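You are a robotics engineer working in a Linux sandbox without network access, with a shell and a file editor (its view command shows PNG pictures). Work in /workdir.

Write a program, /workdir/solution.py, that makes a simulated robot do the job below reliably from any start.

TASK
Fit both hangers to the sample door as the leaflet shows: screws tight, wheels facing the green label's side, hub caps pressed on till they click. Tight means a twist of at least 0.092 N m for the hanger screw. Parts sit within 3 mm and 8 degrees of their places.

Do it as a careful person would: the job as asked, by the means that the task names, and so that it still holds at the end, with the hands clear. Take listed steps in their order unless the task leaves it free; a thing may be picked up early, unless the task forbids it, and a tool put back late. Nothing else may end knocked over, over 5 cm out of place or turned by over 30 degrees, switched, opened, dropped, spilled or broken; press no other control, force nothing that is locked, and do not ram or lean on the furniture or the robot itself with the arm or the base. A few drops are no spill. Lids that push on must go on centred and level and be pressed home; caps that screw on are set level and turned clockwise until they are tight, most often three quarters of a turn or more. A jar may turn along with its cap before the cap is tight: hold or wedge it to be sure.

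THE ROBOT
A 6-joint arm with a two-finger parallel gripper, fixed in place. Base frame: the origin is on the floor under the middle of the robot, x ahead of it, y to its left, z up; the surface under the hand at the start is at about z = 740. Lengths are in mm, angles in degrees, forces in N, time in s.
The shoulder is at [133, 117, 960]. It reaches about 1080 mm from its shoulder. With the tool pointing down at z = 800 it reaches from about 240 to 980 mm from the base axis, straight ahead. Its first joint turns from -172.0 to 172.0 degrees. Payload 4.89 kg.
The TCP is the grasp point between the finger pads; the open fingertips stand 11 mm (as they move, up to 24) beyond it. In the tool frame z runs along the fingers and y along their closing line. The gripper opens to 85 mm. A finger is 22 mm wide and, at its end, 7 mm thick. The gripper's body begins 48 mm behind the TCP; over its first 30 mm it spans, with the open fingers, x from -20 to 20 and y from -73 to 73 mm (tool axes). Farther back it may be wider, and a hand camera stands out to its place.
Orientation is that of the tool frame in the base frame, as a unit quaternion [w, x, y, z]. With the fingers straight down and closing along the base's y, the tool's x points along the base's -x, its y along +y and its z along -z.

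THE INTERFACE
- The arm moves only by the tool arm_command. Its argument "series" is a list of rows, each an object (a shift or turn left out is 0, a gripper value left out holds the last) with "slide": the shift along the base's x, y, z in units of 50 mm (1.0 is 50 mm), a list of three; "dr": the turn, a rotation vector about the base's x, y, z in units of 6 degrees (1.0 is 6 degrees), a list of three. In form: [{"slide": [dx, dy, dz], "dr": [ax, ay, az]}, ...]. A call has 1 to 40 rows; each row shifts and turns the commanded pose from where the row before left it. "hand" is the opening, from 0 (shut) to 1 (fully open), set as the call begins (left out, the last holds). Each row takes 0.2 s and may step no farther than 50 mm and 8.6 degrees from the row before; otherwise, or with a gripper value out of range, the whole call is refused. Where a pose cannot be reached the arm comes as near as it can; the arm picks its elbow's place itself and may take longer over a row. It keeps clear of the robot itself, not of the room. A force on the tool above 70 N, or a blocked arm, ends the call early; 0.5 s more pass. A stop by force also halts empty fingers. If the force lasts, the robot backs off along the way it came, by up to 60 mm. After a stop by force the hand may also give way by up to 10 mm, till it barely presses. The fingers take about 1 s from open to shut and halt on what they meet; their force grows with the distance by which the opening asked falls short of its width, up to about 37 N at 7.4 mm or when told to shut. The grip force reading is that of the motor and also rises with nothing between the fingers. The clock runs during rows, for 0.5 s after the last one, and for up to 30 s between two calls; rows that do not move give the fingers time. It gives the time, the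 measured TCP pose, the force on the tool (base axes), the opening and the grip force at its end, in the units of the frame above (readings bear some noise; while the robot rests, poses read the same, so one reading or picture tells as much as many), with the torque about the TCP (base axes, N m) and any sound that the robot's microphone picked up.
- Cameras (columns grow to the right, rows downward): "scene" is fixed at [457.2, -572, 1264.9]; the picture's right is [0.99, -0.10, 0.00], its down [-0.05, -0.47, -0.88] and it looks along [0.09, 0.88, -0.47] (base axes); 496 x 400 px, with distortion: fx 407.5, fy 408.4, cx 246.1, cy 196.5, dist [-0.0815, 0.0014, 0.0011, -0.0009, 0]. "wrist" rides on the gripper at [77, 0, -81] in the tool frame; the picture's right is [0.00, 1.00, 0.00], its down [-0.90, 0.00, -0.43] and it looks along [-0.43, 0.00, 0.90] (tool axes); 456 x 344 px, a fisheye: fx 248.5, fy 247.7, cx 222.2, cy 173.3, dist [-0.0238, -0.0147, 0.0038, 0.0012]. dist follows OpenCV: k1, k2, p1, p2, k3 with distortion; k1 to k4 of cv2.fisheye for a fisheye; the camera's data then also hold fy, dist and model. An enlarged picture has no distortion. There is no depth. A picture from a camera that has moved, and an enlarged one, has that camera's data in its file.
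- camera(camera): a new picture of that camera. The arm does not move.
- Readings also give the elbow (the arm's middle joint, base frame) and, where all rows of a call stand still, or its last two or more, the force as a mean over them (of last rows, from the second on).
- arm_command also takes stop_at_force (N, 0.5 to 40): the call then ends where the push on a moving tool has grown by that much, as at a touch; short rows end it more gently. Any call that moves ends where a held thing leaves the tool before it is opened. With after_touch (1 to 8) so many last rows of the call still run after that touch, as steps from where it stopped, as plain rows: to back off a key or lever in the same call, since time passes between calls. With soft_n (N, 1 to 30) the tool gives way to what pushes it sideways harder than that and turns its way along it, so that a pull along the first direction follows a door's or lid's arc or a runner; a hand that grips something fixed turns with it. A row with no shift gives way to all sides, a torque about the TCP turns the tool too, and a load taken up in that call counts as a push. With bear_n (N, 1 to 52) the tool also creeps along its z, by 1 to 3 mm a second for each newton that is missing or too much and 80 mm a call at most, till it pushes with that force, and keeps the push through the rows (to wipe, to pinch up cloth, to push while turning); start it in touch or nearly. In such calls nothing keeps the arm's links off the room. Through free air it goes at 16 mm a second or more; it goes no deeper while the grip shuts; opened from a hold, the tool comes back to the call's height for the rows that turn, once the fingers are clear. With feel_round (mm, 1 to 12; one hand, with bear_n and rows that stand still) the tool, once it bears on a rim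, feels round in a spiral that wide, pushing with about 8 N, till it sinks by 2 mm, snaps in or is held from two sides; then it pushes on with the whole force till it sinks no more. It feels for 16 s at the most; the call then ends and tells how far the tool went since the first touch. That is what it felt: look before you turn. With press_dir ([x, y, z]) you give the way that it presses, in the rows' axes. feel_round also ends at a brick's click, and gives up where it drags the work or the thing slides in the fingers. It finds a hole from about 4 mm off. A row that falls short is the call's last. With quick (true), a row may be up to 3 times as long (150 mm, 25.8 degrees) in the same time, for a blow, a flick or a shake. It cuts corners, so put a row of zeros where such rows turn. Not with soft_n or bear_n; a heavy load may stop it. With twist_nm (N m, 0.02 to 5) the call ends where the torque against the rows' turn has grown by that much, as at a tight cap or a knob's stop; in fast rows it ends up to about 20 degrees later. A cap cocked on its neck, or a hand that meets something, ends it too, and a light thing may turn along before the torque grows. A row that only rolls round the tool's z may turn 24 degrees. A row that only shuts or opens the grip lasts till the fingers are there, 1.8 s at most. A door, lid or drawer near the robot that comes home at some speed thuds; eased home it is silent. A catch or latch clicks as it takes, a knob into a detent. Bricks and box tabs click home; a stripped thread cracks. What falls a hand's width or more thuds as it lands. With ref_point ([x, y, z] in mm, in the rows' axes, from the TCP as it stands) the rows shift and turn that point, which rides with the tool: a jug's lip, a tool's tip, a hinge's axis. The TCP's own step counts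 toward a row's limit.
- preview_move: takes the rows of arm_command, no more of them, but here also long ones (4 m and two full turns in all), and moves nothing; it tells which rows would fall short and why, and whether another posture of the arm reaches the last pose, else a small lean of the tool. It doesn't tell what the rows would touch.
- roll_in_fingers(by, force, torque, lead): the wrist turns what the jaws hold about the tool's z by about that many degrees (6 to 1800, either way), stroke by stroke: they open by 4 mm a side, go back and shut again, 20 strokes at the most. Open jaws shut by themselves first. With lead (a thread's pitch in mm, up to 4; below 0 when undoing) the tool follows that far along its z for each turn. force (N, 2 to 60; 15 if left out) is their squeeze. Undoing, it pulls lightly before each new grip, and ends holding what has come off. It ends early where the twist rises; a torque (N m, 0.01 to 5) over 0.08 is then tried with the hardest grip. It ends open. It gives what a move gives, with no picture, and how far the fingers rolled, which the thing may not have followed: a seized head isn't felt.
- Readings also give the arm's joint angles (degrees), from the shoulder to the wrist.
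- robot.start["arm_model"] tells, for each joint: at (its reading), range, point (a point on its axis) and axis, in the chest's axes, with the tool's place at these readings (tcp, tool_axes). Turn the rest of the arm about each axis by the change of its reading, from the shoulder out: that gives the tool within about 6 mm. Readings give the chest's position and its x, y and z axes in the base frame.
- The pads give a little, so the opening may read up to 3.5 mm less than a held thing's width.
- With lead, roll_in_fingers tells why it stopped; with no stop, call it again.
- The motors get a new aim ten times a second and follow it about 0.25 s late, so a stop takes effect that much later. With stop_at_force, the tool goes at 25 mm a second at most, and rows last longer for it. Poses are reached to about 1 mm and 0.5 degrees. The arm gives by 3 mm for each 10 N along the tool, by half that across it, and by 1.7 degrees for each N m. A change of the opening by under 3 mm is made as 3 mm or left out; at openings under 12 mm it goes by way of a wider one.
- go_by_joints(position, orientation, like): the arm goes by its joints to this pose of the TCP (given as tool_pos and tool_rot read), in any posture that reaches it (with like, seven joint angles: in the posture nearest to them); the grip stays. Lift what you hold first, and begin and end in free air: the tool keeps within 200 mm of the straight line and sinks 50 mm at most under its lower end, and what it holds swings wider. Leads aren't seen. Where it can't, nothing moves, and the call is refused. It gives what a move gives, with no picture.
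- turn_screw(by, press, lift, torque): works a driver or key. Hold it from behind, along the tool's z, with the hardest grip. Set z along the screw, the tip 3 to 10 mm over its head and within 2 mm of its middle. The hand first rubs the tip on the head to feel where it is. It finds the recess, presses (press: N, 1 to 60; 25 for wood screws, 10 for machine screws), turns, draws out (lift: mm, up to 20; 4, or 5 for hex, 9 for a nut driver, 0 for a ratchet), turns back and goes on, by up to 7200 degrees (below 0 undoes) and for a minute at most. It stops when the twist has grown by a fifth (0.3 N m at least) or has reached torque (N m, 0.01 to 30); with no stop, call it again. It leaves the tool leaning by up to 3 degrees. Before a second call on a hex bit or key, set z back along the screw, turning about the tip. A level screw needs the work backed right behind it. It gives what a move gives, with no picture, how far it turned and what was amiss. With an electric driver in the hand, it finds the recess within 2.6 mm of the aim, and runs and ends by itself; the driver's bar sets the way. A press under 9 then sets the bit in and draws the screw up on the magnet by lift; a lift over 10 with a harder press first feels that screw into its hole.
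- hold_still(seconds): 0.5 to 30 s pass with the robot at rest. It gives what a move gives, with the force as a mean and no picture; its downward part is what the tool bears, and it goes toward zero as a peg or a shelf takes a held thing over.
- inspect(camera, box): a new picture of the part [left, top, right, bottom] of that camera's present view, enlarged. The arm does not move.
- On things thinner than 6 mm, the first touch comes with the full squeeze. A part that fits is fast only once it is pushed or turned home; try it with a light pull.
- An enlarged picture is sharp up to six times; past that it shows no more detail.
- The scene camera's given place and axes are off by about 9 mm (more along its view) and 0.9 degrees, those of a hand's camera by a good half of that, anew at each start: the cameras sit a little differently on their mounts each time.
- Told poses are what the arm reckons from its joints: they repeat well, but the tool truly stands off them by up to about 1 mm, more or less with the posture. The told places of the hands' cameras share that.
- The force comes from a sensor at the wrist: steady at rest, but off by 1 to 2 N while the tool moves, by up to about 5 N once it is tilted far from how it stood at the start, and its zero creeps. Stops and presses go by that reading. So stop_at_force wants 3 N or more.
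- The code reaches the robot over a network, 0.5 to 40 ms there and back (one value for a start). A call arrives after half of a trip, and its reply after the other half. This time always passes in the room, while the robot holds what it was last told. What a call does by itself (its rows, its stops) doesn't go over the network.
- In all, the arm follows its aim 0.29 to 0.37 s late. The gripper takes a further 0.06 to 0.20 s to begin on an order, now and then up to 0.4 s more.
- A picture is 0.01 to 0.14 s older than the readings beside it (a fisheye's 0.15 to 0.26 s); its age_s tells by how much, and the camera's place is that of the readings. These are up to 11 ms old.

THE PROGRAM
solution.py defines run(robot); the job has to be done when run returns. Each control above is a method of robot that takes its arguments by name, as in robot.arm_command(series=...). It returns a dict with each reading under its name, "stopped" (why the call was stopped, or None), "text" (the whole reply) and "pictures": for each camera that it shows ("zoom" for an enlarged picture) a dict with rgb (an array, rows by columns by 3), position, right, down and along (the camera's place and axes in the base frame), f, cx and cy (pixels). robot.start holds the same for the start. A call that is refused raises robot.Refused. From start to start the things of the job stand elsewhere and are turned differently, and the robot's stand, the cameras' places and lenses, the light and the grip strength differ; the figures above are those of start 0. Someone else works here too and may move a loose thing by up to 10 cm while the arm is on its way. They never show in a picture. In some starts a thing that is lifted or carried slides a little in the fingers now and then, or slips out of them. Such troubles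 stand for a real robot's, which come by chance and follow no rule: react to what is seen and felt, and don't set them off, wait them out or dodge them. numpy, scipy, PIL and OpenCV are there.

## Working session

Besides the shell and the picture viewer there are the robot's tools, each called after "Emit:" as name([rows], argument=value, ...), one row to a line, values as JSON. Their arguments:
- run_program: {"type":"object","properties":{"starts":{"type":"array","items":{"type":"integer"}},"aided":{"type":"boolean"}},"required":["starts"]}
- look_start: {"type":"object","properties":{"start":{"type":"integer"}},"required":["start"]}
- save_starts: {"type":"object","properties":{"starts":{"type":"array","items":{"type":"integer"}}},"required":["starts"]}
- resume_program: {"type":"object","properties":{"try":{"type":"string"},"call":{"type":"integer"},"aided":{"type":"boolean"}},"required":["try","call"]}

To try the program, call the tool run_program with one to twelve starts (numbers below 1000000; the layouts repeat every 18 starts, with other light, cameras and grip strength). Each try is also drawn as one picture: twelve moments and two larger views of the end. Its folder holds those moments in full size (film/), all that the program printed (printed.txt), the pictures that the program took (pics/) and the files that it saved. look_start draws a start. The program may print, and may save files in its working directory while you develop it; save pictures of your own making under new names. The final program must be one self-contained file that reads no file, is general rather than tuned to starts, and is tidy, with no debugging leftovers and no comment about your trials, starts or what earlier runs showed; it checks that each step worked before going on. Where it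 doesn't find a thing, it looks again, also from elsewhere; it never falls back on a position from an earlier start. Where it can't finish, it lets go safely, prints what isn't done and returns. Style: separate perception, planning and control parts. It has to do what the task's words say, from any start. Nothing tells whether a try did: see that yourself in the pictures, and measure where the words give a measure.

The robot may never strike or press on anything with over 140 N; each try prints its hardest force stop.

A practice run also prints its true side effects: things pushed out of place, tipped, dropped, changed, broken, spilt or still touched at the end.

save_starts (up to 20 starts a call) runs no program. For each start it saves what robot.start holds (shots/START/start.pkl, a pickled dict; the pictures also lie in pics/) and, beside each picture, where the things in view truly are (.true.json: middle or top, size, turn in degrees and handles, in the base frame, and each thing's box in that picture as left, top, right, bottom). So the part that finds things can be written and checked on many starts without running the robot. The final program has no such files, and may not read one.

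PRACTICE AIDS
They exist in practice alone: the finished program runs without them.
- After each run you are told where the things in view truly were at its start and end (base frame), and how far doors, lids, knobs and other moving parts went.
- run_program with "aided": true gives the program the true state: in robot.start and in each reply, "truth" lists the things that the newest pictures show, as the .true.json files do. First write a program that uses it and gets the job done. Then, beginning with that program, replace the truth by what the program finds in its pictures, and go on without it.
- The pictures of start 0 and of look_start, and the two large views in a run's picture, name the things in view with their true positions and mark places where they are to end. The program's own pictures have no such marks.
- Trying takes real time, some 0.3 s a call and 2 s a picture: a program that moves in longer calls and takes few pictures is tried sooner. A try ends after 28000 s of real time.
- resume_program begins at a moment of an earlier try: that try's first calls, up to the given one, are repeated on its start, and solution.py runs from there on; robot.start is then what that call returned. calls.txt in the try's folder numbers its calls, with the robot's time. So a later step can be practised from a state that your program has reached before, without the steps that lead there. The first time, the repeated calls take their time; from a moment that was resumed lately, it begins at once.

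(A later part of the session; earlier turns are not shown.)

```bash
cd /workdir && cat src/c_fit.py src/d_scene.py | tail -c +29001; cat src/e_plan.py src/e_qgrasp.py
```

```text
# =====================================================================================
# Planning: the arm's joints, clearances and routes
# =====================================================================================

class Kinematics:
    """Closed-form joints of the arm, elbow up and wrist as at the start."""

    def __init__(self, start):
        model = start["arm_model"]
        chest, axes = np.array(start["chest position"]), np.array(model["axis"])
        points = np.array(model["point"]) + chest
        self.foot = points[0]
        self.offsets = (points - self.foot) @ axes[1]
        flat = points - self.offsets[:, None] * axes[1]
        self.upper, self.fore = norm(flat[3] - flat[1]), norm(flat[4] - flat[3])
        self.neck = float((points[5] - points[6]) @ axes[5])
        self.hand = float((model["tcp"] + chest - points[5]) @ axes[6])
        self.limits = np.delete(np.array(model["range"]), 2, axis=0)

    def joints(self, poses):
        """Joint angles for each pose; not a number where it is out of reach."""
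        tool_x, tool_z = poses[:, :3, 0], poses[:, :3, 2]
        centre = poses[:, :3, 3] - self.hand * tool_z - self.foot
        with np.errstate(invalid="ignore", divide="ignore"):
            q1 = np.arctan2(centre[:, 1], centre[:, 0]) - np.arcsin(self.offsets[5] / np.hypot(*centre[:, :2].T))
            out, side = np.c_[np.cos(q1), np.sin(q1), 0 * q1], np.c_[-np.sin(q1), np.cos(q1), 0 * q1]
            roll = np.arcsin(-(tool_z * side).sum(1))
            pitch = np.arctan2(-(tool_z * out).sum(1), -tool_z[:, 2])
            neck = np.cos(pitch)[:, None] * out - np.sin(pitch)[:, None] * Z
            wrist = centre - self.neck * neck
            r, z = (wrist * out).sum(1), wrist[:, 2]
            q3 = np.arccos((r * r + z * z - self.upper ** 2 - self.fore ** 2) / (2 * self.upper * self.fore))
            q2 = np.arctan2(r, z) - np.arctan2(self.fore * np.sin(q3), self.upper + self.fore * np.cos(q3))
            q6 = np.arctan2((tool_x * np.cross(neck, tool_z)).sum(1), -(tool_x * neck).sum(1))
        return np.degrees(np.c_[q1, q2, q3, q2 + q3 - pitch, roll + np.pi / 2, q6])

    @staticmethod
    def wrist_axes(q):
        return axis_turns(Z, q[:, 0]) @ axis_turns(Y, q[:, 1] + q[:, 2] - q[:, 3])

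    def orientation(self, q):
        return self.wrist_axes(q) @ axis_turns(-X, q[:, 4] - 90) @ DOWN @ axis_turns(Z, q[:, 5])

    def slack(self, q):
        """How many degrees each posture keeps from joint limits and from awkward postures."""
        room = np.minimum(q - self.limits[:, 0], self.limits[:, 1] - q).min(1)
        elbow_at_body = 2 * np.maximum(24 - q[:, 0], q[:, 1] + 13)
        awkward = np.min([q[:, 2] - 15, q[:, 4] - 15, 160 - q[:, 2], q[:, 3] + 20, 250 - q[:, 3], elbow_at_body], axis=0)
        return np.nan_to_num(np.minimum(room, awkward), nan=-90)

    def links(self, q):
        """Boxes round the upper arm, the forearm and two wrist housings."""
        turn = axis_turns(Z, q[:, 0])
        upper, fore, wrist = turn @ axis_turns(Y, q[:, 1]), turn @ axis_turns(Y, q[:, 1] + q[:, 2]), self.wrist_axes(q)
        elbow = self.foot + self.upper * upper[:, :, 2]
        end, side = elbow + self.fore * fore[:, :, 2], turn[:, :, 1]
        centres = [(self.foot + elbow) / 2 + self.offsets[1] * side, (elbow + end) / 2 + self.offsets[3] * side,
                   end + 30 * side, end + self.offsets[5] * side + 15 * wrist[:, :, 0]]
        halves = [(60, 65, self.upper / 2 + 60), (48, 55, self.fore / 2 + 42), (45, 75, 45), (75, 45, 45)]
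        return np.stack(centres, 1), np.stack([upper, fore, wrist, wrist], 1), np.array(halves, float)


class Planner:
    """Finds poses and routes that keep clear of what stands in the room."""

    def __init__(self, kinematics, bench):
        self.kinematics, self.bench = kinematics, bench
        self.zones = {"stand": Boxes.round(box((-300, 175), 200, (0, 810)), box((-100, 190), 200, (810, 1030)))}

    def obstacles(self, without=()):
        """The zones to keep out of and the things on the bench, but for the given zone names and things."""
        zones = [boxes for name, boxes in self.zones.items() if name not in without]
        return Boxes.join(*zones, *(thing.boxes for thing in self.bench.things if thing not in without))

    def clearance(self, poses, body, without=(), table_margin=0.0):
        """For each tool pose, the least gap between the arm with this body and the room; negative out of reach."""
        poses = np.reshape(poses, (-1, 4, 4))
        q = self.kinematics.joints(poses)
        ok = self.kinematics.slack(q) > 2
        out = np.full(len(poses), -99.0)
        if not ok.any():
            return out
        poses, n = poses[ok], int(ok.sum())
        centres = np.einsum("nij,bj->nbi", poses[:, :3, :3], body.centres) + poses[:, None, :3, 3]
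        hand = centres, poses[:, None, :3, :3] @ body.axes, body.halves
        least = []
        for (centres, axes, halves), skip, spare in ((hand, without, 0), (self.kinematics.links(q[ok]), ("stand",), 8)):
            halves = np.broadcast_to(halves, centres.shape)
            gaps = self.obstacles(skip).gaps(centres.reshape(-1, 3), axes.reshape(-1, 3, 3), halves.reshape(-1, 3))
            height = centres[..., 2] - (np.abs(axes[..., 2, :]) * halves).sum(2) - self.bench.table
            least += [gaps.reshape(n, -1).min(1) - spare, height.min(1) - spare + (0 if spare else table_margin)]
        out[ok] = np.min(least, axis=0)
        return out

    def line(self, A, B, step=10.0):
        """Poses from A to B: the TCP on a straight line, the tool turned so that no joint passes its end."""
        qa, qb = self.kinematics.joints(np.array([A, B]))
        if not np.isfinite([qa, qb]).all():
            return np.array([blend(A, B, t) for t in np.linspace(0, 1, 2 + int(norm(B[:3, 3] - A[:3, 3]) / step))])
        direct = norm(turn_vector(B @ inv(A)))
        around = norm(np.r_[(qb - qa)[4], (qb - qa)[5] - (qb - qa)[0], (qb - qa)[1:4] @ [1, 1, -1]])
        t = np.linspace(0, 1, 2 + int(max(norm(B[:3, 3] - A[:3, 3]), 3.9 * max(direct, around)) / step))[:, None]
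        poses = np.tile(np.eye(4), (len(t), 1, 1))
        poses[:, :3, 3] = A[:3, 3] + t * (B[:3, 3] - A[:3, 3])
        if around < 150 and around < 1.3 * direct + 15:
            poses[:, :3, :3] = Rotation.from_rotvec(t * np.radians(turn_vector(B @ inv(A)))).as_matrix() @ A[:3, :3]
            if self.smooth(poses):
                return poses
        poses[:, :3, :3] = self.kinematics.orientation(qa + t * (qb - qa))
        return poses

    def smooth(self, poses):
        q = self.kinematics.joints(poses)
        return bool(np.isfinite(q).all() and np.abs(np.diff(q, axis=0)).max() < 20 and self.kinematics.slack(q).min() > 0)

    def ways(self, A, B):
        """Lists of corner poses between A and B, the lowest and shortest first."""
        def raised(T, z):
            return pose([*T[:2, 3], max(z, T[2, 3])], T[:3, :3])

        def upright(T, z):
            q = self.kinematics.joints(T[None])
            q[:, 3], q[:, 4], q[:, 5] = q[:, 1] + q[:, 2], 90, np.clip(q[:, 5], -120, 120)
            return pose([*T[:2, 3], z], self.kinematics.orientation(np.nan_to_num(q))[0])

        yield []
        top = max(A[2, 3], B[2, 3])
        heights = [top] + [z for z in self.bench.table + np.array([90, 130, 170, 210, 260, 310, 370, 440, 520]) if z > top + 10]
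        for z in heights:
            yield [raised(A, z), raised(B, z)]
            yield [raised(A, z), pose(raised(B, z)[:3, 3], A[:3, :3]), raised(B, z)]
            yield [raised(A, z), pose(raised(A, z)[:3, 3], B[:3, :3]), raised(B, z)]
        for z in heights:
            yield [raised(A, z), upright(A, z), upright(B, z), raised(B, z)]
            backs = [shifted(T, -60 * T[:3, 2]) for T in (A, B)]
            yield [backs[0], raised(backs[0], z), raised(backs[1], z), backs[1]]
            yield [backs[0], upright(backs[0], z), upright(backs[1], z), backs[1]]
        chance = np.random.default_rng(0)
        for _ in range(60):
            z = chance.choice(heights)
            middle = upright(blend(A, B, chance.random()), z)
            middle = pose(middle[:3, 3] + chance.normal(0, 120, 3) * [1, 1, 0], rot(Z, chance.normal(0, 40)) @ middle[:3, :3])
            yield [raised(A, chance.choice(heights)), middle, raised(B, chance.choice(heights))]

    def routes(self, A, B, body, without=(), margin=14.0):
        """Clear routes from A to B, each a list of straight legs (arrays of poses)."""
        ends = self.clearance([A, B], body, without)
        if ends[1] < 0:
            return
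        for corners in self.ways(A, B):
            stops = [A] + [T for before, T in zip([A] + corners, corners + [B]) if not np.allclose(before, T, atol=1e-3)]
            legs = [self.line(*pair) for pair in zip(stops, stops[1:])]
            if not legs:
                yield []
                return
            poses = np.concatenate(legs)
            gone = np.r_[0, np.cumsum(np.linalg.norm(np.diff(poses[:, :3, 3], axis=0), axis=1))]
            wanted = np.minimum(margin, np.minimum(ends[0] + 0.15 * np.maximum(gone - 30, 0), ends[1] + 0.15 * np.maximum(gone[-1] - gone - 30, 0)))
            if self.smooth(poses) and (self.clearance(poses, body, without) >= wanted - 0.6).all():
                yield legs

    def viewpoints(self, point, radius, distance, mount, body, now, wish=Z, without=(), margin=18.0):
        """Tool poses with a free view of a ball, the best first. wish: the direction to look from."""
        sides = [Z] + [rot(Z, a) @ rot(Y, t) @ Z for t in (12, 24, 36, 48, 60, 75) for a in range(0, 360, 30 if t < 30 else 20)]
        sides = np.array([unit(wish)] + sides)
        rim = point + np.vstack([ring(radius, 0, n=6), [0, 0, 0]])
        cameras, costs, screens = [], [], self.obstacles(("unknown", "litter", "walls", *without))
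        for side in sides:
            for farther in (1.0, 1.25, 1.55, 1.9):
                eye = point + distance * farther * side
                hidden = screens.hide(rim, eye)
                cameras += [pose(eye, swing(Z, side) @ DOWN)] * bool(not hidden[-1])
                costs += [angle_between(side, wish) / 14 + 4 * (farther - 1) + 0.8 * hidden.sum()] * bool(not hidden[-1])
        rolls = np.array([turned(Z, a) @ inv(mount) for a in range(0, 360, 20)])
        poses = (np.reshape(cameras, (-1, 1, 4, 4)) @ rolls).reshape(-1, 4, 4)
        q = self.kinematics.joints(poses)
        slack = self.kinematics.slack(q)
        effort = np.nan_to_num(np.abs(q - self.kinematics.joints(now[None]))).max(1)
        costs = np.repeat(costs, len(rolls)) + effort / 130 + np.maximum(25 - slack, 0) / 10 + 2 * (1 + poses[:, 2, 2])
        order = [i for i in np.argsort(costs) if slack[i] > 6]
        for first in range(0, len(order), 200):
            batch = poses[order[first:first + 200]]
            yield from batch[self.clearance(batch, body) > margin]


# =====================================================================================
# Planning: how to hold a part
# =====================================================================================

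HOVER, STANDOFF, WITHDRAW = 50.0, 22.0, 35.0
PAD_GAP, PAD_BITE = 0.9, 10.0
LEANS = (0, 12, 24, 31, 38, 45, 52)

# G: the part's pose in the tool frame; gap: the height of the pads' lowest corner over the table.
Hold = namedtuple("Hold", "G grip opening gap cost")


def pad_places(lean, height):
    """Where on a leaning pad, from its lower edge and from its tip, a point at that height may be pinched."""
    sin, cos = np.sin(np.radians(lean)), np.cos(np.radians(lean))
    if lean == 0:
        return [(side, min(height, PAD_BITE), 0.0 if side == 11 else 0.5) for side in (11, 3.5, 18.5)]
    side = min(11, height / (2 * sin))
    return [(side, min((height - side * sin) / cos, PAD_BITE), 0.0)]


class Grasper:
    """Chooses holds that are free both where a part lies and where it is to go."""

    def __init__(self, planner):
        self.planner, self.bench = planner, planner.bench

    def awkwardness(self, poses):
        kinematics = self.planner.kinematics
        return np.maximum(20 - kinematics.slack(kinematics.joints(poses)), 0) / 12

    def tool_poses(self, kind, T):
        """Tool poses for all grips with a level closing line: pose, grip, gap and cost."""
        seen = set()
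        for (rank, grip), twin, sign in itertools.product(enumerate(kind.grips), kind.twins, (1, -1)):
            grip = Grip(carry(twin, grip.centre), sign * twin[:3, :3] @ grip.axis, grip.width)
            centre, axis = carry(T, grip.centre), T[:3, :3] @ grip.axis
            key = rank, *grip.axis.round(2)
            if abs(axis[2]) > 0.05 or key in seen:
                continue
            seen.add(key)
            height = centre[2] - self.bench.table
            for lean, camera_low in itertools.product(LEANS, (False, True)):
                R = rot(Z, heading(axis) - 90) @ rot(Y, lean) @ DOWN @ rot(Z, 180 * camera_low)
                for side, depth, extra in pad_places(lean, height - PAD_GAP) if lean or not camera_low else ():
                    on_pad = np.array([(side - 11) * (-1 if camera_low else 1), 0, finger_reach(grip.width) - depth])
                    gap = height - side * np.sin(np.radians(lean)) - depth * np.cos(np.radians(lean))
                    cost = abs(lean - kind.lean) / 12 + 2.0 * camera_low + 1.5 * rank + extra
                    yield pose(centre - R @ on_pad, R), grip, gap, cost

    def holds(self, part):
        """The holds that the hand can reach where the part lies, the best first."""
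        options, holds = list(self.tool_poses(part.kind, part.T)), []
        for width, spare in itertools.product({option[1].width for option in options}, (12, 7)):
            chosen = [option for option in options if option[1].width == width]
            poses, opening = np.array([option[0] for option in chosen]), float(np.clip(width + spare, 15, 85))
            body, without = hand_boxes(opening, width), ("litter", part)
            room = np.min([self.planner.clearance(pose([0, 0, z]) @ poses, body, without, 6) for z in (0, HOVER / 2, HOVER)], axis=0)
            costs = np.maximum(5 - room, 0) / 2 + self.awkwardness(poses) + 1.2 * (spare < 10)
            holds += [Hold(inv(W) @ part.T, grip, opening, gap, cost + more)
                      for (W, grip, gap, cost), more, free in zip(chosen, costs, room) if free > 1]
        return sorted(holds, key=lambda hold: hold.cost)

    def goals(self, site, hold):
        """The poses for a held part at its site that leave the hand free, with their costs, the best first."""
        homes = self.bench.door @ site.place @ np.array(site.kind.twins)
        poses, way = homes @ inv(hold.G), self.bench.door[:3, :3] @ site.way
        fine = np.flatnonzero(poses[:, 2, 2] < 0.2)
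        homes, poses = homes[fine], poses[fine]
        outside, withdrawn = poses.copy(), poses @ pose([0, 0, -WITHDRAW])
        outside[:, :3, 3] -= way * (site.depth + STANDOFF)
        body = hand_boxes(hold.opening, hold.grip.width)
        room = np.min([self.planner.clearance(each, body) for each in (poses, outside, withdrawn)], axis=0)
        costs = np.maximum(4 - room, 0) / 3 + self.awkwardness(poses) + 2 * (1 + poses[:, 2, 2])
        return [(homes[i], costs[i]) for i in np.argsort(costs) if room[i] > 0.6]

    def direct_holds(self, part, site):
        """The holds with which a part can go straight to its site, the best first."""
        known, rated = {}, []
        for hold in self.holds(part):
            G = hold.G
            key = hold.opening, *(np.r_[G[:3, 2], G[:3, 3]] if part.kind.round else G.ravel()).round(1)
            if key not in known:
                known[key] = self.goals(site, hold)[:1]
            rated += [hold._replace(cost=hold.cost + cost) for _, cost in known[key]]
        return sorted(rated, key=lambda hold: hold.cost)

    def set_downs(self, kind, hold, rest, spots):
        """Poses for a held part, lying that way on free spots, and how far it has to drop there; the best first."""
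        body = hand_boxes(hold.opening, hold.grip.width)
        pads = np.vstack(finger_solids(hold.grip.width))
        options = []
        for twin in kind.twins:
            W = rest @ twin @ inv(hold.G)
            drop = max(0.0, 0.5 - carry(W, pads)[:, 2].min())
            if W[2, 2] < -0.5 and abs(W[2, 1]) < 0.05 and drop < 10:
                options.append((rest @ twin, drop))
        for lying, drop in options[:1]:
            places = np.array([pose([*spot[:2], self.bench.table], rot(Z, yaw)) @ lying for spot in spots for yaw in range(0, 360, 30)])
            poses = pose([0, 0, drop]) @ places @ inv(hold.G)
            room = np.min([self.planner.clearance(pose([0, 0, z]) @ poses, body, ("litter",), 12) for z in (0, HOVER)], axis=0)
            costs = self.awkwardness(poses) + np.repeat(np.arange(len(spots)), 12) / 10
            yield from ((places[i], drop) for i in np.argsort(costs) if room[i] > 7)

    def free_spots(self, near, without=()):
        """Spots on the table in front of the door with much room round them, the nearest first."""
        cells = self.bench.cells()
        local = carry(inv(self.bench.door), cells)
        cells = cells[(np.abs(local[:, 0]) < 430) & (local[:, 1] > 0) & (local[:, 1] < WORK_SPACE[:, 1].max() - 70)]
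        things = [thing for thing in self.bench.things if thing not in without]
        room = np.min([thing.shape.distance(carry(inv(thing.T), cells)) for thing in things], axis=0)
        spots = []
        for cell in cells[np.argsort(np.linalg.norm(cells - near, axis=1) / 20 - np.minimum(room, 90))]:
            spots += [cell] * (len(spots) < 8 and all(norm(cell - spot) > 50 for spot in spots))
        return spots

    def staging(self, part, site):
        """A hold and a place for laying a part anew, so that it gets nearer to a hold for its site."""
        kind, spots = part.kind, self.free_spots(part.middle, (part,))
        present = int(np.argmax([max(rest[2, :3] @ (part.T @ twin)[2, :3] for twin in kind.twins) for rest in kind.rests]))
        holds = self.holds(part)
        for rank, rest in enumerate(kind.rests[:present + 1]):
            for hold in holds[:60]:
                for T, drop in itertools.islice(self.set_downs(kind, hold, rest, spots), 0, 60, 5):
                    if rank or site is None or any(h.cost < 5 for h in self.direct_holds(Thing(kind.shape, T, kind), site)):
                        return hold, T, drop
        return None
```

```bash
cd /workdir && cat src/f_control.py src/g_scout.py
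```

```text
# =====================================================================================
# Control: the arm and its camera
# =====================================================================================

class Setback(Exception):
    """A step did not work out."""


class Arm:
    """Moves by absolute poses and keeps the newest readings."""

    def __init__(self, robot):
        self.robot, self.now = robot, robot.start
        self.resting, self.sounds = True, []
        self.chance = np.random.default_rng(1)

    @property
    def T(self):
        w, x, y, z = self.now["tool_rot"]
        return pose(self.now["tool_pos"], Rotation.from_quat([x, y, z, w]).as_matrix())

    @property
    def p(self):
        return np.array(self.now["tool_pos"], float)

    @property
    def opening(self):
        return self.now["opening"]

    @property
    def force(self):
        return np.array(self.now.get("mean force", self.now["contact_force"]), float)

    def call(self, control, **arguments):
        self.now = getattr(self.robot, control)(**arguments)
        self.resting = control == "hold_still"
        self.sounds += [line for line in self.now["text"].split("\n") if line.startswith("heard")]
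        return self.now

    def heard(self, *sounds):
        return any(sound in line for sound in sounds for line in self.sounds)

    def rest(self):
        if not self.resting:
            self.call("hold_still", seconds=0.5)

    @staticmethod
    def rows(A, B, step=40.0, turn_step=8.3):
        d, w = B[:3, 3] - A[:3, 3], turn_vector(B[:3, :3] @ A[:3, :3].T)
        n = int(max(1, np.ceil(norm(d) / step - 0.01), np.ceil(norm(w) / turn_step)))
        return [{"slide": (d / n / 50).tolist(), "dr": (w / n / 6).tolist()}] * n

    def send(self, rows, **options):
        """Run the rows; returns why they were stopped, or None."""
        for i in range(0, len(rows), 40):
            if self.call("arm_command", series=rows[i:i + 40], **options)["stopped"]:
                break
        return self.now["stopped"]

    def reaches(self, poses):
        """Whether the robot itself sees no hindrance on the way through these poses."""
        poses = [self.T, *poses[:-1:len(poses) // 38 + 1], poses[-1]]
        rows = [row for A, B in zip(poses, poses[1:]) for row in self.rows(A, B, np.inf, np.inf)]
        return "short" not in self.robot.preview_move(series=rows)["text"]

    def go(self, *targets, step=30.0, **options):
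        poses = [self.T, *targets]
        return self.send([row for A, B in zip(poses, poses[1:]) for row in self.rows(A, B, step)], **options)

    def shift(self, d, step=10.0, **options):
        return self.send(self.rows(np.eye(4), pose(d), step), **options)

    def set_opening(self, mm):
        self.send([{}], hand=float(np.clip(mm / 85, 0, 1)))

    def settle(self, T, way, point=(0, 0, 0), tolerance=0.3):
        """Bring a point of the tool frame exactly to its place, across the way of approach.

        The joints skip very small steps, so each correction rides on a short move out and back."""
        for i in range(12):
            error = carry(T, point) - carry(self.T, point)
            askew, allowed = turn_vector(T @ inv(self.T)), tolerance + 0.02 * i
            if norm(error - (error @ way) * way) < allowed and abs(error @ way) < 0.9 and norm(askew) < 1.7 * allowed:
                return
            askew *= (0.6 if norm(askew) < 1.2 else 1.0) * (norm(askew) > 1.4 * allowed)
            error -= np.cross(np.radians(askew), self.T[:3, :3] @ point)
            error *= 0.45 if norm(error) < 1.3 else 0.9
            out = 2.5 * self.chance.choice([-1.0, 1.0], 3)
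            out += (-3.0 - out @ way) * way
            if self.send(self.rows(np.eye(4), small_pose(np.r_[out + error, askew])) + [{}] + self.rows(np.eye(4), pose(-out))):
                raise Setback("the hand met something")

    def touch(self, way, distance, force=3.0, step=1.0):
        """Go along a way till something is felt, then rest. Returns whether something was."""
        stopped = self.shift(way * distance, step, stop_at_force=force)
        self.rest()
        return bool(stopped)


class Eye:
    """Takes enlarged pictures with the wrist camera."""

    def __init__(self, arm, start):
        self.arm, self.lens = arm, start["pictures"]["wrist"]
        self.told = inv(arm.T) @ camera_pose(self.lens)
        self.mount = self.told.copy()

    @property
    def sight(self):
        """The camera's mount, tipped to the part of its picture that the fingers leave free."""
        return self.mount @ turned(X, 10)

    def look(self, point, radius):
        """A view of the ball of that radius round the point."""
        self.arm.rest()
        local = carry(inv(self.arm.T @ self.mount), point)
        rim = lens_pixels(self.lens, local + ring(radius, 0, n=12) @ swing(Z, local).T)
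        return self.look_box((rim.max(0) + rim.min(0)) / 2, max(38.0, np.ptp(rim, axis=0).max() / 2))

    def look_box(self, centre, half):
        self.arm.rest()
        size = np.array(self.lens["rgb"].shape[1::-1])
        half = min(half, size.min() / 2)
        centre = np.clip(centre, half, size - half)
        bounds = [int(round(v)) for v in (*(centre - half), *(centre + half))]
        picture = self.arm.robot.inspect(camera="wrist", box=bounds)["pictures"]["zoom"]
        tool = pose(self.arm.p, camera_pose(picture)[:3, :3] @ self.told[:3, :3].T)
        return View(picture, tool, self.mount, hand_blockers(self.arm.opening, tool))

    def aimed(self, point, distance, R):
        """The tool pose, turned as R, that has the point on the camera's axis."""
        camera = pose(R=R) @ self.mount
        return pose(point - distance * camera[:3, 2] - camera[:3, 3], R)


class Rig:
    """The arm, its camera and what it holds (posed in the tool frame), moved along planned routes."""

    def __init__(self, robot):
        self.arm, self.bench = Arm(robot), Bench()
        self.eye = Eye(self.arm, robot.start)
        self.planner = Planner(Kinematics(robot.start), self.bench)
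        self.held = None

    def body(self):
        hand = hand_boxes(self.arm.opening)
        return Boxes.join(hand, self.held.boxes) if self.held else hand

    def travel(self, T, opening=None):
        """Go to a pose, slowly where things are near, to arrive with that opening. Returns whether there was a route."""
        if opening and opening < self.arm.opening - 2:
            self.arm.set_opening(opening)
        for legs in itertools.islice(self.planner.routes(self.arm.T, T, self.body()), 6):
            if legs and not self.arm.reaches(np.concatenate(legs)):
                continue
            rows = []
            for leg in legs:
                strides = np.clip(self.planner.clearance(leg, self.body()) // 11, 1, 3).astype(int)
                i = 0
                while i < len(leg) - 1:
                    j = min(i + strides[i:i + 4].min(), len(leg) - 1)
                    rows += self.arm.rows(leg[i], leg[j])
                    i = j
                rows.append({})
            if rows and (self.arm.send(rows) or norm(self.arm.p - T[:3, 3]) > 5):
                raise Setback("a move was cut short")
            if opening and opening > self.arm.opening + 1:
                self.arm.set_opening(opening)
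            return True
        return False

    def face(self, point, radius, distance, wish=Z, without=()):
        """Bring the camera to where it sees a ball. Returns whether there is such a place."""
        places = self.planner.viewpoints(point, radius, distance, self.eye.sight, self.body(), self.arm.T, wish, without)
        return any(self.travel(T) for T in itertools.islice(places, 0, 60, 5))

    def look(self, point, radius, but=(), loose=True):
        """A view that knows what may stand in its way, but for the given things and perhaps the loose parts."""
        view = self.eye.look(point, radius)
        things = [*self.bench.placed.values(), *(thing for thing in self.bench.loose if loose and thing.kind)]
        view.blockers += [(thing.shape, thing.T, 1.0 if thing in self.bench.loose else -0.5) for thing in things if thing not in but]
        if self.held and self.held not in but:
            view.blockers.append((self.held.shape, view.tool @ self.held.T, 1.0))
        return view


# =====================================================================================
# Control: looking round
# =====================================================================================

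TALLEST, LITTER = 275.0, 35.0


class Scout:
    """Takes the camera round and keeps the knowledge of the bench up to date."""

    def __init__(self, rig):
        self.rig, self.bench, self.zones = rig, rig.bench, rig.planner.zones

    def direction(self, x, y, z):
        """A direction given in the door's axes."""
        return self.bench.door[:3, :3] @ unit([x, y, z])

    def survey(self):
        """Find the door, the leaflet and the driver from high up, then calibrate the camera on the door."""
        rig, bench = self.rig, self.bench
        self.zones["unknown"] = Boxes.round(box((330, 1500), 1500, (TABLE, TABLE + TALLEST)))
        rig.arm.go(shifted(rig.arm.T, [0, 0, max(0.0, TABLE + 370 - rig.arm.p[2])]))
        self.set_door(self.seek_door())
        overviews = []
        self.seek_tall_things(overviews)
        del self.zones["unknown"]
        self.calibrate()
        for view in overviews:
            view.T = view.tool @ rig.eye.mount
        self.note_tall_things(overviews)
        self.study_driver()

    def seek_door(self):
        rig = self.rig
        for reach, azimuth in itertools.product((470, 400, 560), (15, -25, 50, -60)):
            if not rig.travel(turned(Z, azimuth) @ pose([reach, 0, TABLE + 370], rot(Y, -20) @ DOWN)):
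                continue
            for column in (0.49, 0.73, 0.25):
                centre = np.array(rig.eye.lens["rgb"].shape[1::-1]) * [column, 0.44]
                for guess in green_labels(rig.eye.look_box(centre, 85), TABLE):
                    door = find_door(rig.eye.look(carry(guess, [0, 0, -40]), 230), TABLE)
                    if door is not None:
                        return door
        raise Setback("the door is not to be seen")

    def set_door(self, T):
        self.bench.placed.update(door=Thing(DOOR, T), feet=Thing(DOOR_FEET, T))
        self.zones["walls"] = NO_GO.at(T)
        self.zones["litter"] = Boxes.round(WORK_SPACE * [1, 1, 0] + np.sign(WORK_SPACE) * [0, 0, LITTER] - [0, 0, DOOR_HEIGHT]).at(T)

    def seek_tall_things(self, views):
        for side, (x, y) in itertools.product((0.5, 0.1, 0.9), ((180, -180), (-200, -180), (0, -150), (-330, 0), (330, 0))):
            spot = carry(self.bench.door, [x, y, -DOOR_HEIGHT])
            if self.rig.face(spot, 1, 620, self.direction(0, side, 1)):
                views.append(self.rig.look(spot, 420, but=[self.bench.placed.get(name) for name in ("leaflet", "block", "driver")]))
            if len(views) > 1 and self.note_tall_things(views):
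                return
        raise Setback("the leaflet or the driver is not to be seen")

    def note_tall_things(self, views):
        """Place the leaflet and the driver as these views show them. Returns whether both show."""
        leaflet = find_leaflet(views, self.bench.door, self.bench.table)
        block = next((T for T in (find_driver(view, self.bench.table) for view in views[::-1]) if T is not None), None)
        if leaflet is not None:
            self.bench.placed["leaflet"] = Thing(LEAFLET, leaflet, boxes=LEAFLET_BOXES)
        if block is not None:
            self.set_driver(block, block @ IN_BLOCK)
        return leaflet is not None and block is not None

    def set_driver(self, block, driver):
        self.bench.placed.update(block=Thing(TOOL_BLOCK, block), driver=Thing(DRIVER, driver, boxes=DRIVER_BOXES))

    def calibrate(self):
        """Fit the camera's mount, the door and the table's height to close views from many sides."""
        rig, door, views = self.rig, self.bench.placed["door"], []
        postures = ((0, -42, 170), (0, 25, 150), (75, 0, 190), (150, 10, 170), (-75, 0, 160), (-40, -25, 260), (40, -20, 200), (-140, 10, 200))
        for i, (yaw, lean, distance) in enumerate(postures):
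            for x in RECESSES[::(-1) ** i]:
                spot = carry(door.T, [x, 0, 0])
                if len(views) < 11 and rig.travel(rig.eye.aimed(spot, distance, door.T[:3, :3] @ rot(Z, yaw - 90) @ rot(Y, lean) @ DOWN)):
                    views.append(rig.look(spot, 75, but=[door]))
        if len(views) < 5:
            raise Setback("the door cannot be seen from near")
        rig.eye.mount, T = calibrate(views, rig.eye.told, door.T)
        log('calibrated', len(views), (inv(rig.eye.told) @ rig.eye.mount)[:3, 3], T[:3, 3], turn_vector(T), np.array([edge_score([v], DOOR, T)[0] for v in views]))  #DBG
        self.bench.table = T[2, 3] - DOOR_HEIGHT
        self.set_door(pose(T[:3, 3], rot(Z, heading(T[:3, 0]))))

    def study_driver(self):
        """Look closely at the driver in its block, wherever near its last place it now stands."""
        rig, bench = self.rig, self.bench
        for radius, side in ((150, (0, 0.5, 1)), (260, (0, 0.4, 1)), (260, (-0.5, 0.2, 1)), (400, (0.3, 0.3, 1))):
            both = [bench.placed["block"], bench.placed["driver"]]
            spot = carry(both[0].T, [0, 0, 120])
            if not rig.face(spot, 1, 230 + radius, self.direction(*side), both):
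                continue
            view = rig.look(spot, radius, but=both)
            T = find_driver(view, bench.table)
            if T is not None:
                driver = fit_pose([view], DRIVER, T @ IN_BLOCK, (2, 2, 0, 0, 0, 2))
                view.blockers.append((DRIVER, driver, 0.5))
                self.set_driver(fit_pose([view], TOOL_BLOCK, T, (2, 2, 0, 0, 0, 2)), driver)
                log('driver', driver[:3, 3], heading(driver[:3, 0]), bench.placed['block'].T[:3, 3], heading(bench.placed['block'].T[:3, 0]))  #DBG
                return
        raise Setback("the driver is not to be seen")

    def take_in(self, view):
        """Bring the list of loose things up to date with a view of the table."""
        bench = self.bench
        bare, things = split_table(view, bench.door, bench.table)
        scale = view.scale(view.on_level(view.size / 2, bench.table))
        for thing in list(bench.loose):
            own = view.silhouette(thing.shape, thing.T)
            if own.any() and bare[own].mean() > (0.2 if thing.kind else 0.6):
                bench.forget(thing)
        for blob in pieces(things):
            for thing in bench.loose:
                blob &= ~view.silhouette(thing.shape, thing.T, 5 * scale)
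            blob = thick(blob, 3.5 * scale)
            if blob.any():
                place, halves = footprint(view, blob, bench.table)
                self.examine(place[:3, 3], min(halves.max(), 100))

    def examine(self, spot, radius):
        bench = self.bench
        found = things_at(self.rig.look(spot, radius + 45), spot, radius, bench.door, bench.table)
        for new in found:
            bench.forget(*(old for old in bench.loose if not old.kind and new.shape.distance(carry(inv(new.T), [old.middle]))[0] < 5))
        bench.loose += found
        log('examined', spot.round(), [(t.kind.name if t.kind else np.ptp(t.shape.corners, axis=0).round(), t.middle[:2].round()) for t in found])  #DBG

    def scan(self, near, enough, side=(0, 0.1, 1)):
        """Go over the table, outward from a place, till enough is found. Returns whether it is."""
        cells = self.bench.cells()
        while len(cells) and not enough():
            first = cells[np.argmin(np.linalg.norm(cells - near, axis=1))]
            spot = first
            for _ in range(2):
                spot = cells[(np.linalg.norm(cells - spot, axis=1) < 190) & (np.linalg.norm(cells - first, axis=1) < 300)].mean(0)
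            spot = cells[np.argmin(np.linalg.norm(cells - spot, axis=1))]
            seen = np.zeros(len(cells), bool)
            if self.rig.face(spot, 12, 440, self.direction(*side)):
                view = self.rig.look(spot, 200, loose=False)
                self.take_in(view)
                seen = view.within(~view.covered(), cells) & view.inside(view.pixels(cells), 8)
            if seen.sum() < 4:
                seen |= np.linalg.norm(cells - spot, axis=1) < 60
            log('scan', carry(inv(self.bench.door), spot).round(), seen.sum(), len(cells))  #DBG
            cells = cells[~seen]
        return enough()

    def seek(self, near, enough):
        """Scan the table, and again from other sides if need be."""
        for side in ((0, 0.1, 1), (0.45, 0.3, 1), (-0.45, -0.1, 1)):
            if self.scan(near, enough, side):
                return True
            self.bench.forget(*self.bench.parts(None))
        return False

    def study(self, part):
        """Look at a loose part and its neighbours from near. Returns whether it is there."""
        rig, spot, radius = self.rig, part.middle, part.shape.radius
        if not rig.face(spot, radius, 290, self.direction(0, 0.1, 1), [part]):
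            raise Setback(f"a {part.kind.name} cannot be seen from near")
        self.take_in(rig.look(spot, 130, loose=False))
        if part not in self.bench.loose:
            return False
        views = [rig.look(spot, radius + 15, but=[part])]
        if rig.face(spot, radius, 200, self.direction(0, 0.8, 1), [part]):
            views.append(rig.look(spot, radius + 15, but=[part]))
        T = find_lie(views, part.kind, spot, self.bench.table)
        if T is None:
            self.bench.forget(part)
            return False
        part.T = T
        return True

    def find(self, kind, near):
        """A loose part of that kind, freshly studied."""
        for _ in range(6):
            if not self.seek(near, lambda: self.bench.parts(kind)):
                break
            part = min(self.bench.parts(kind), key=lambda thing: norm(thing.middle - near))
            near = part.middle
            if self.study(part):
                return part
        raise Setback(f"no {kind.name} is to be seen")

    def shortfall(self, site, place, depth):
        """How far the part at a site stands short of that place, or None if it is not there."""
        rig, shape = self.rig, site.kind.shape
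        home, way = self.bench.door @ place, self.direction(*site.way)
        spot, own = carry(home, shape.middle) - way * depth / 2, [self.bench.placed.get(site.name)]
        for side in ((0, 1, 1), (0.7, 0.6, 1), (-0.7, 0.6, 1)):
            if rig.face(carry(home, shape.middle) + [0, 0, shape.radius], 1, 180, self.direction(*side), own):
                view = rig.look(spot, shape.radius + depth / 2 + 8, but=own)
                T, score = find_fitted(view, shape, home, way, depth)
                short = ((carry(home, shape.corners) - carry(T, shape.corners)) @ way).max()
                log('check', site.name, round(score, 2), 'short', round(short, 2), (T - home)[:3, 3], turn_vector(T @ inv(home)), draw=(view, shape, T))  #DBG
                if score > 0.42:
                    return short
        return None
```

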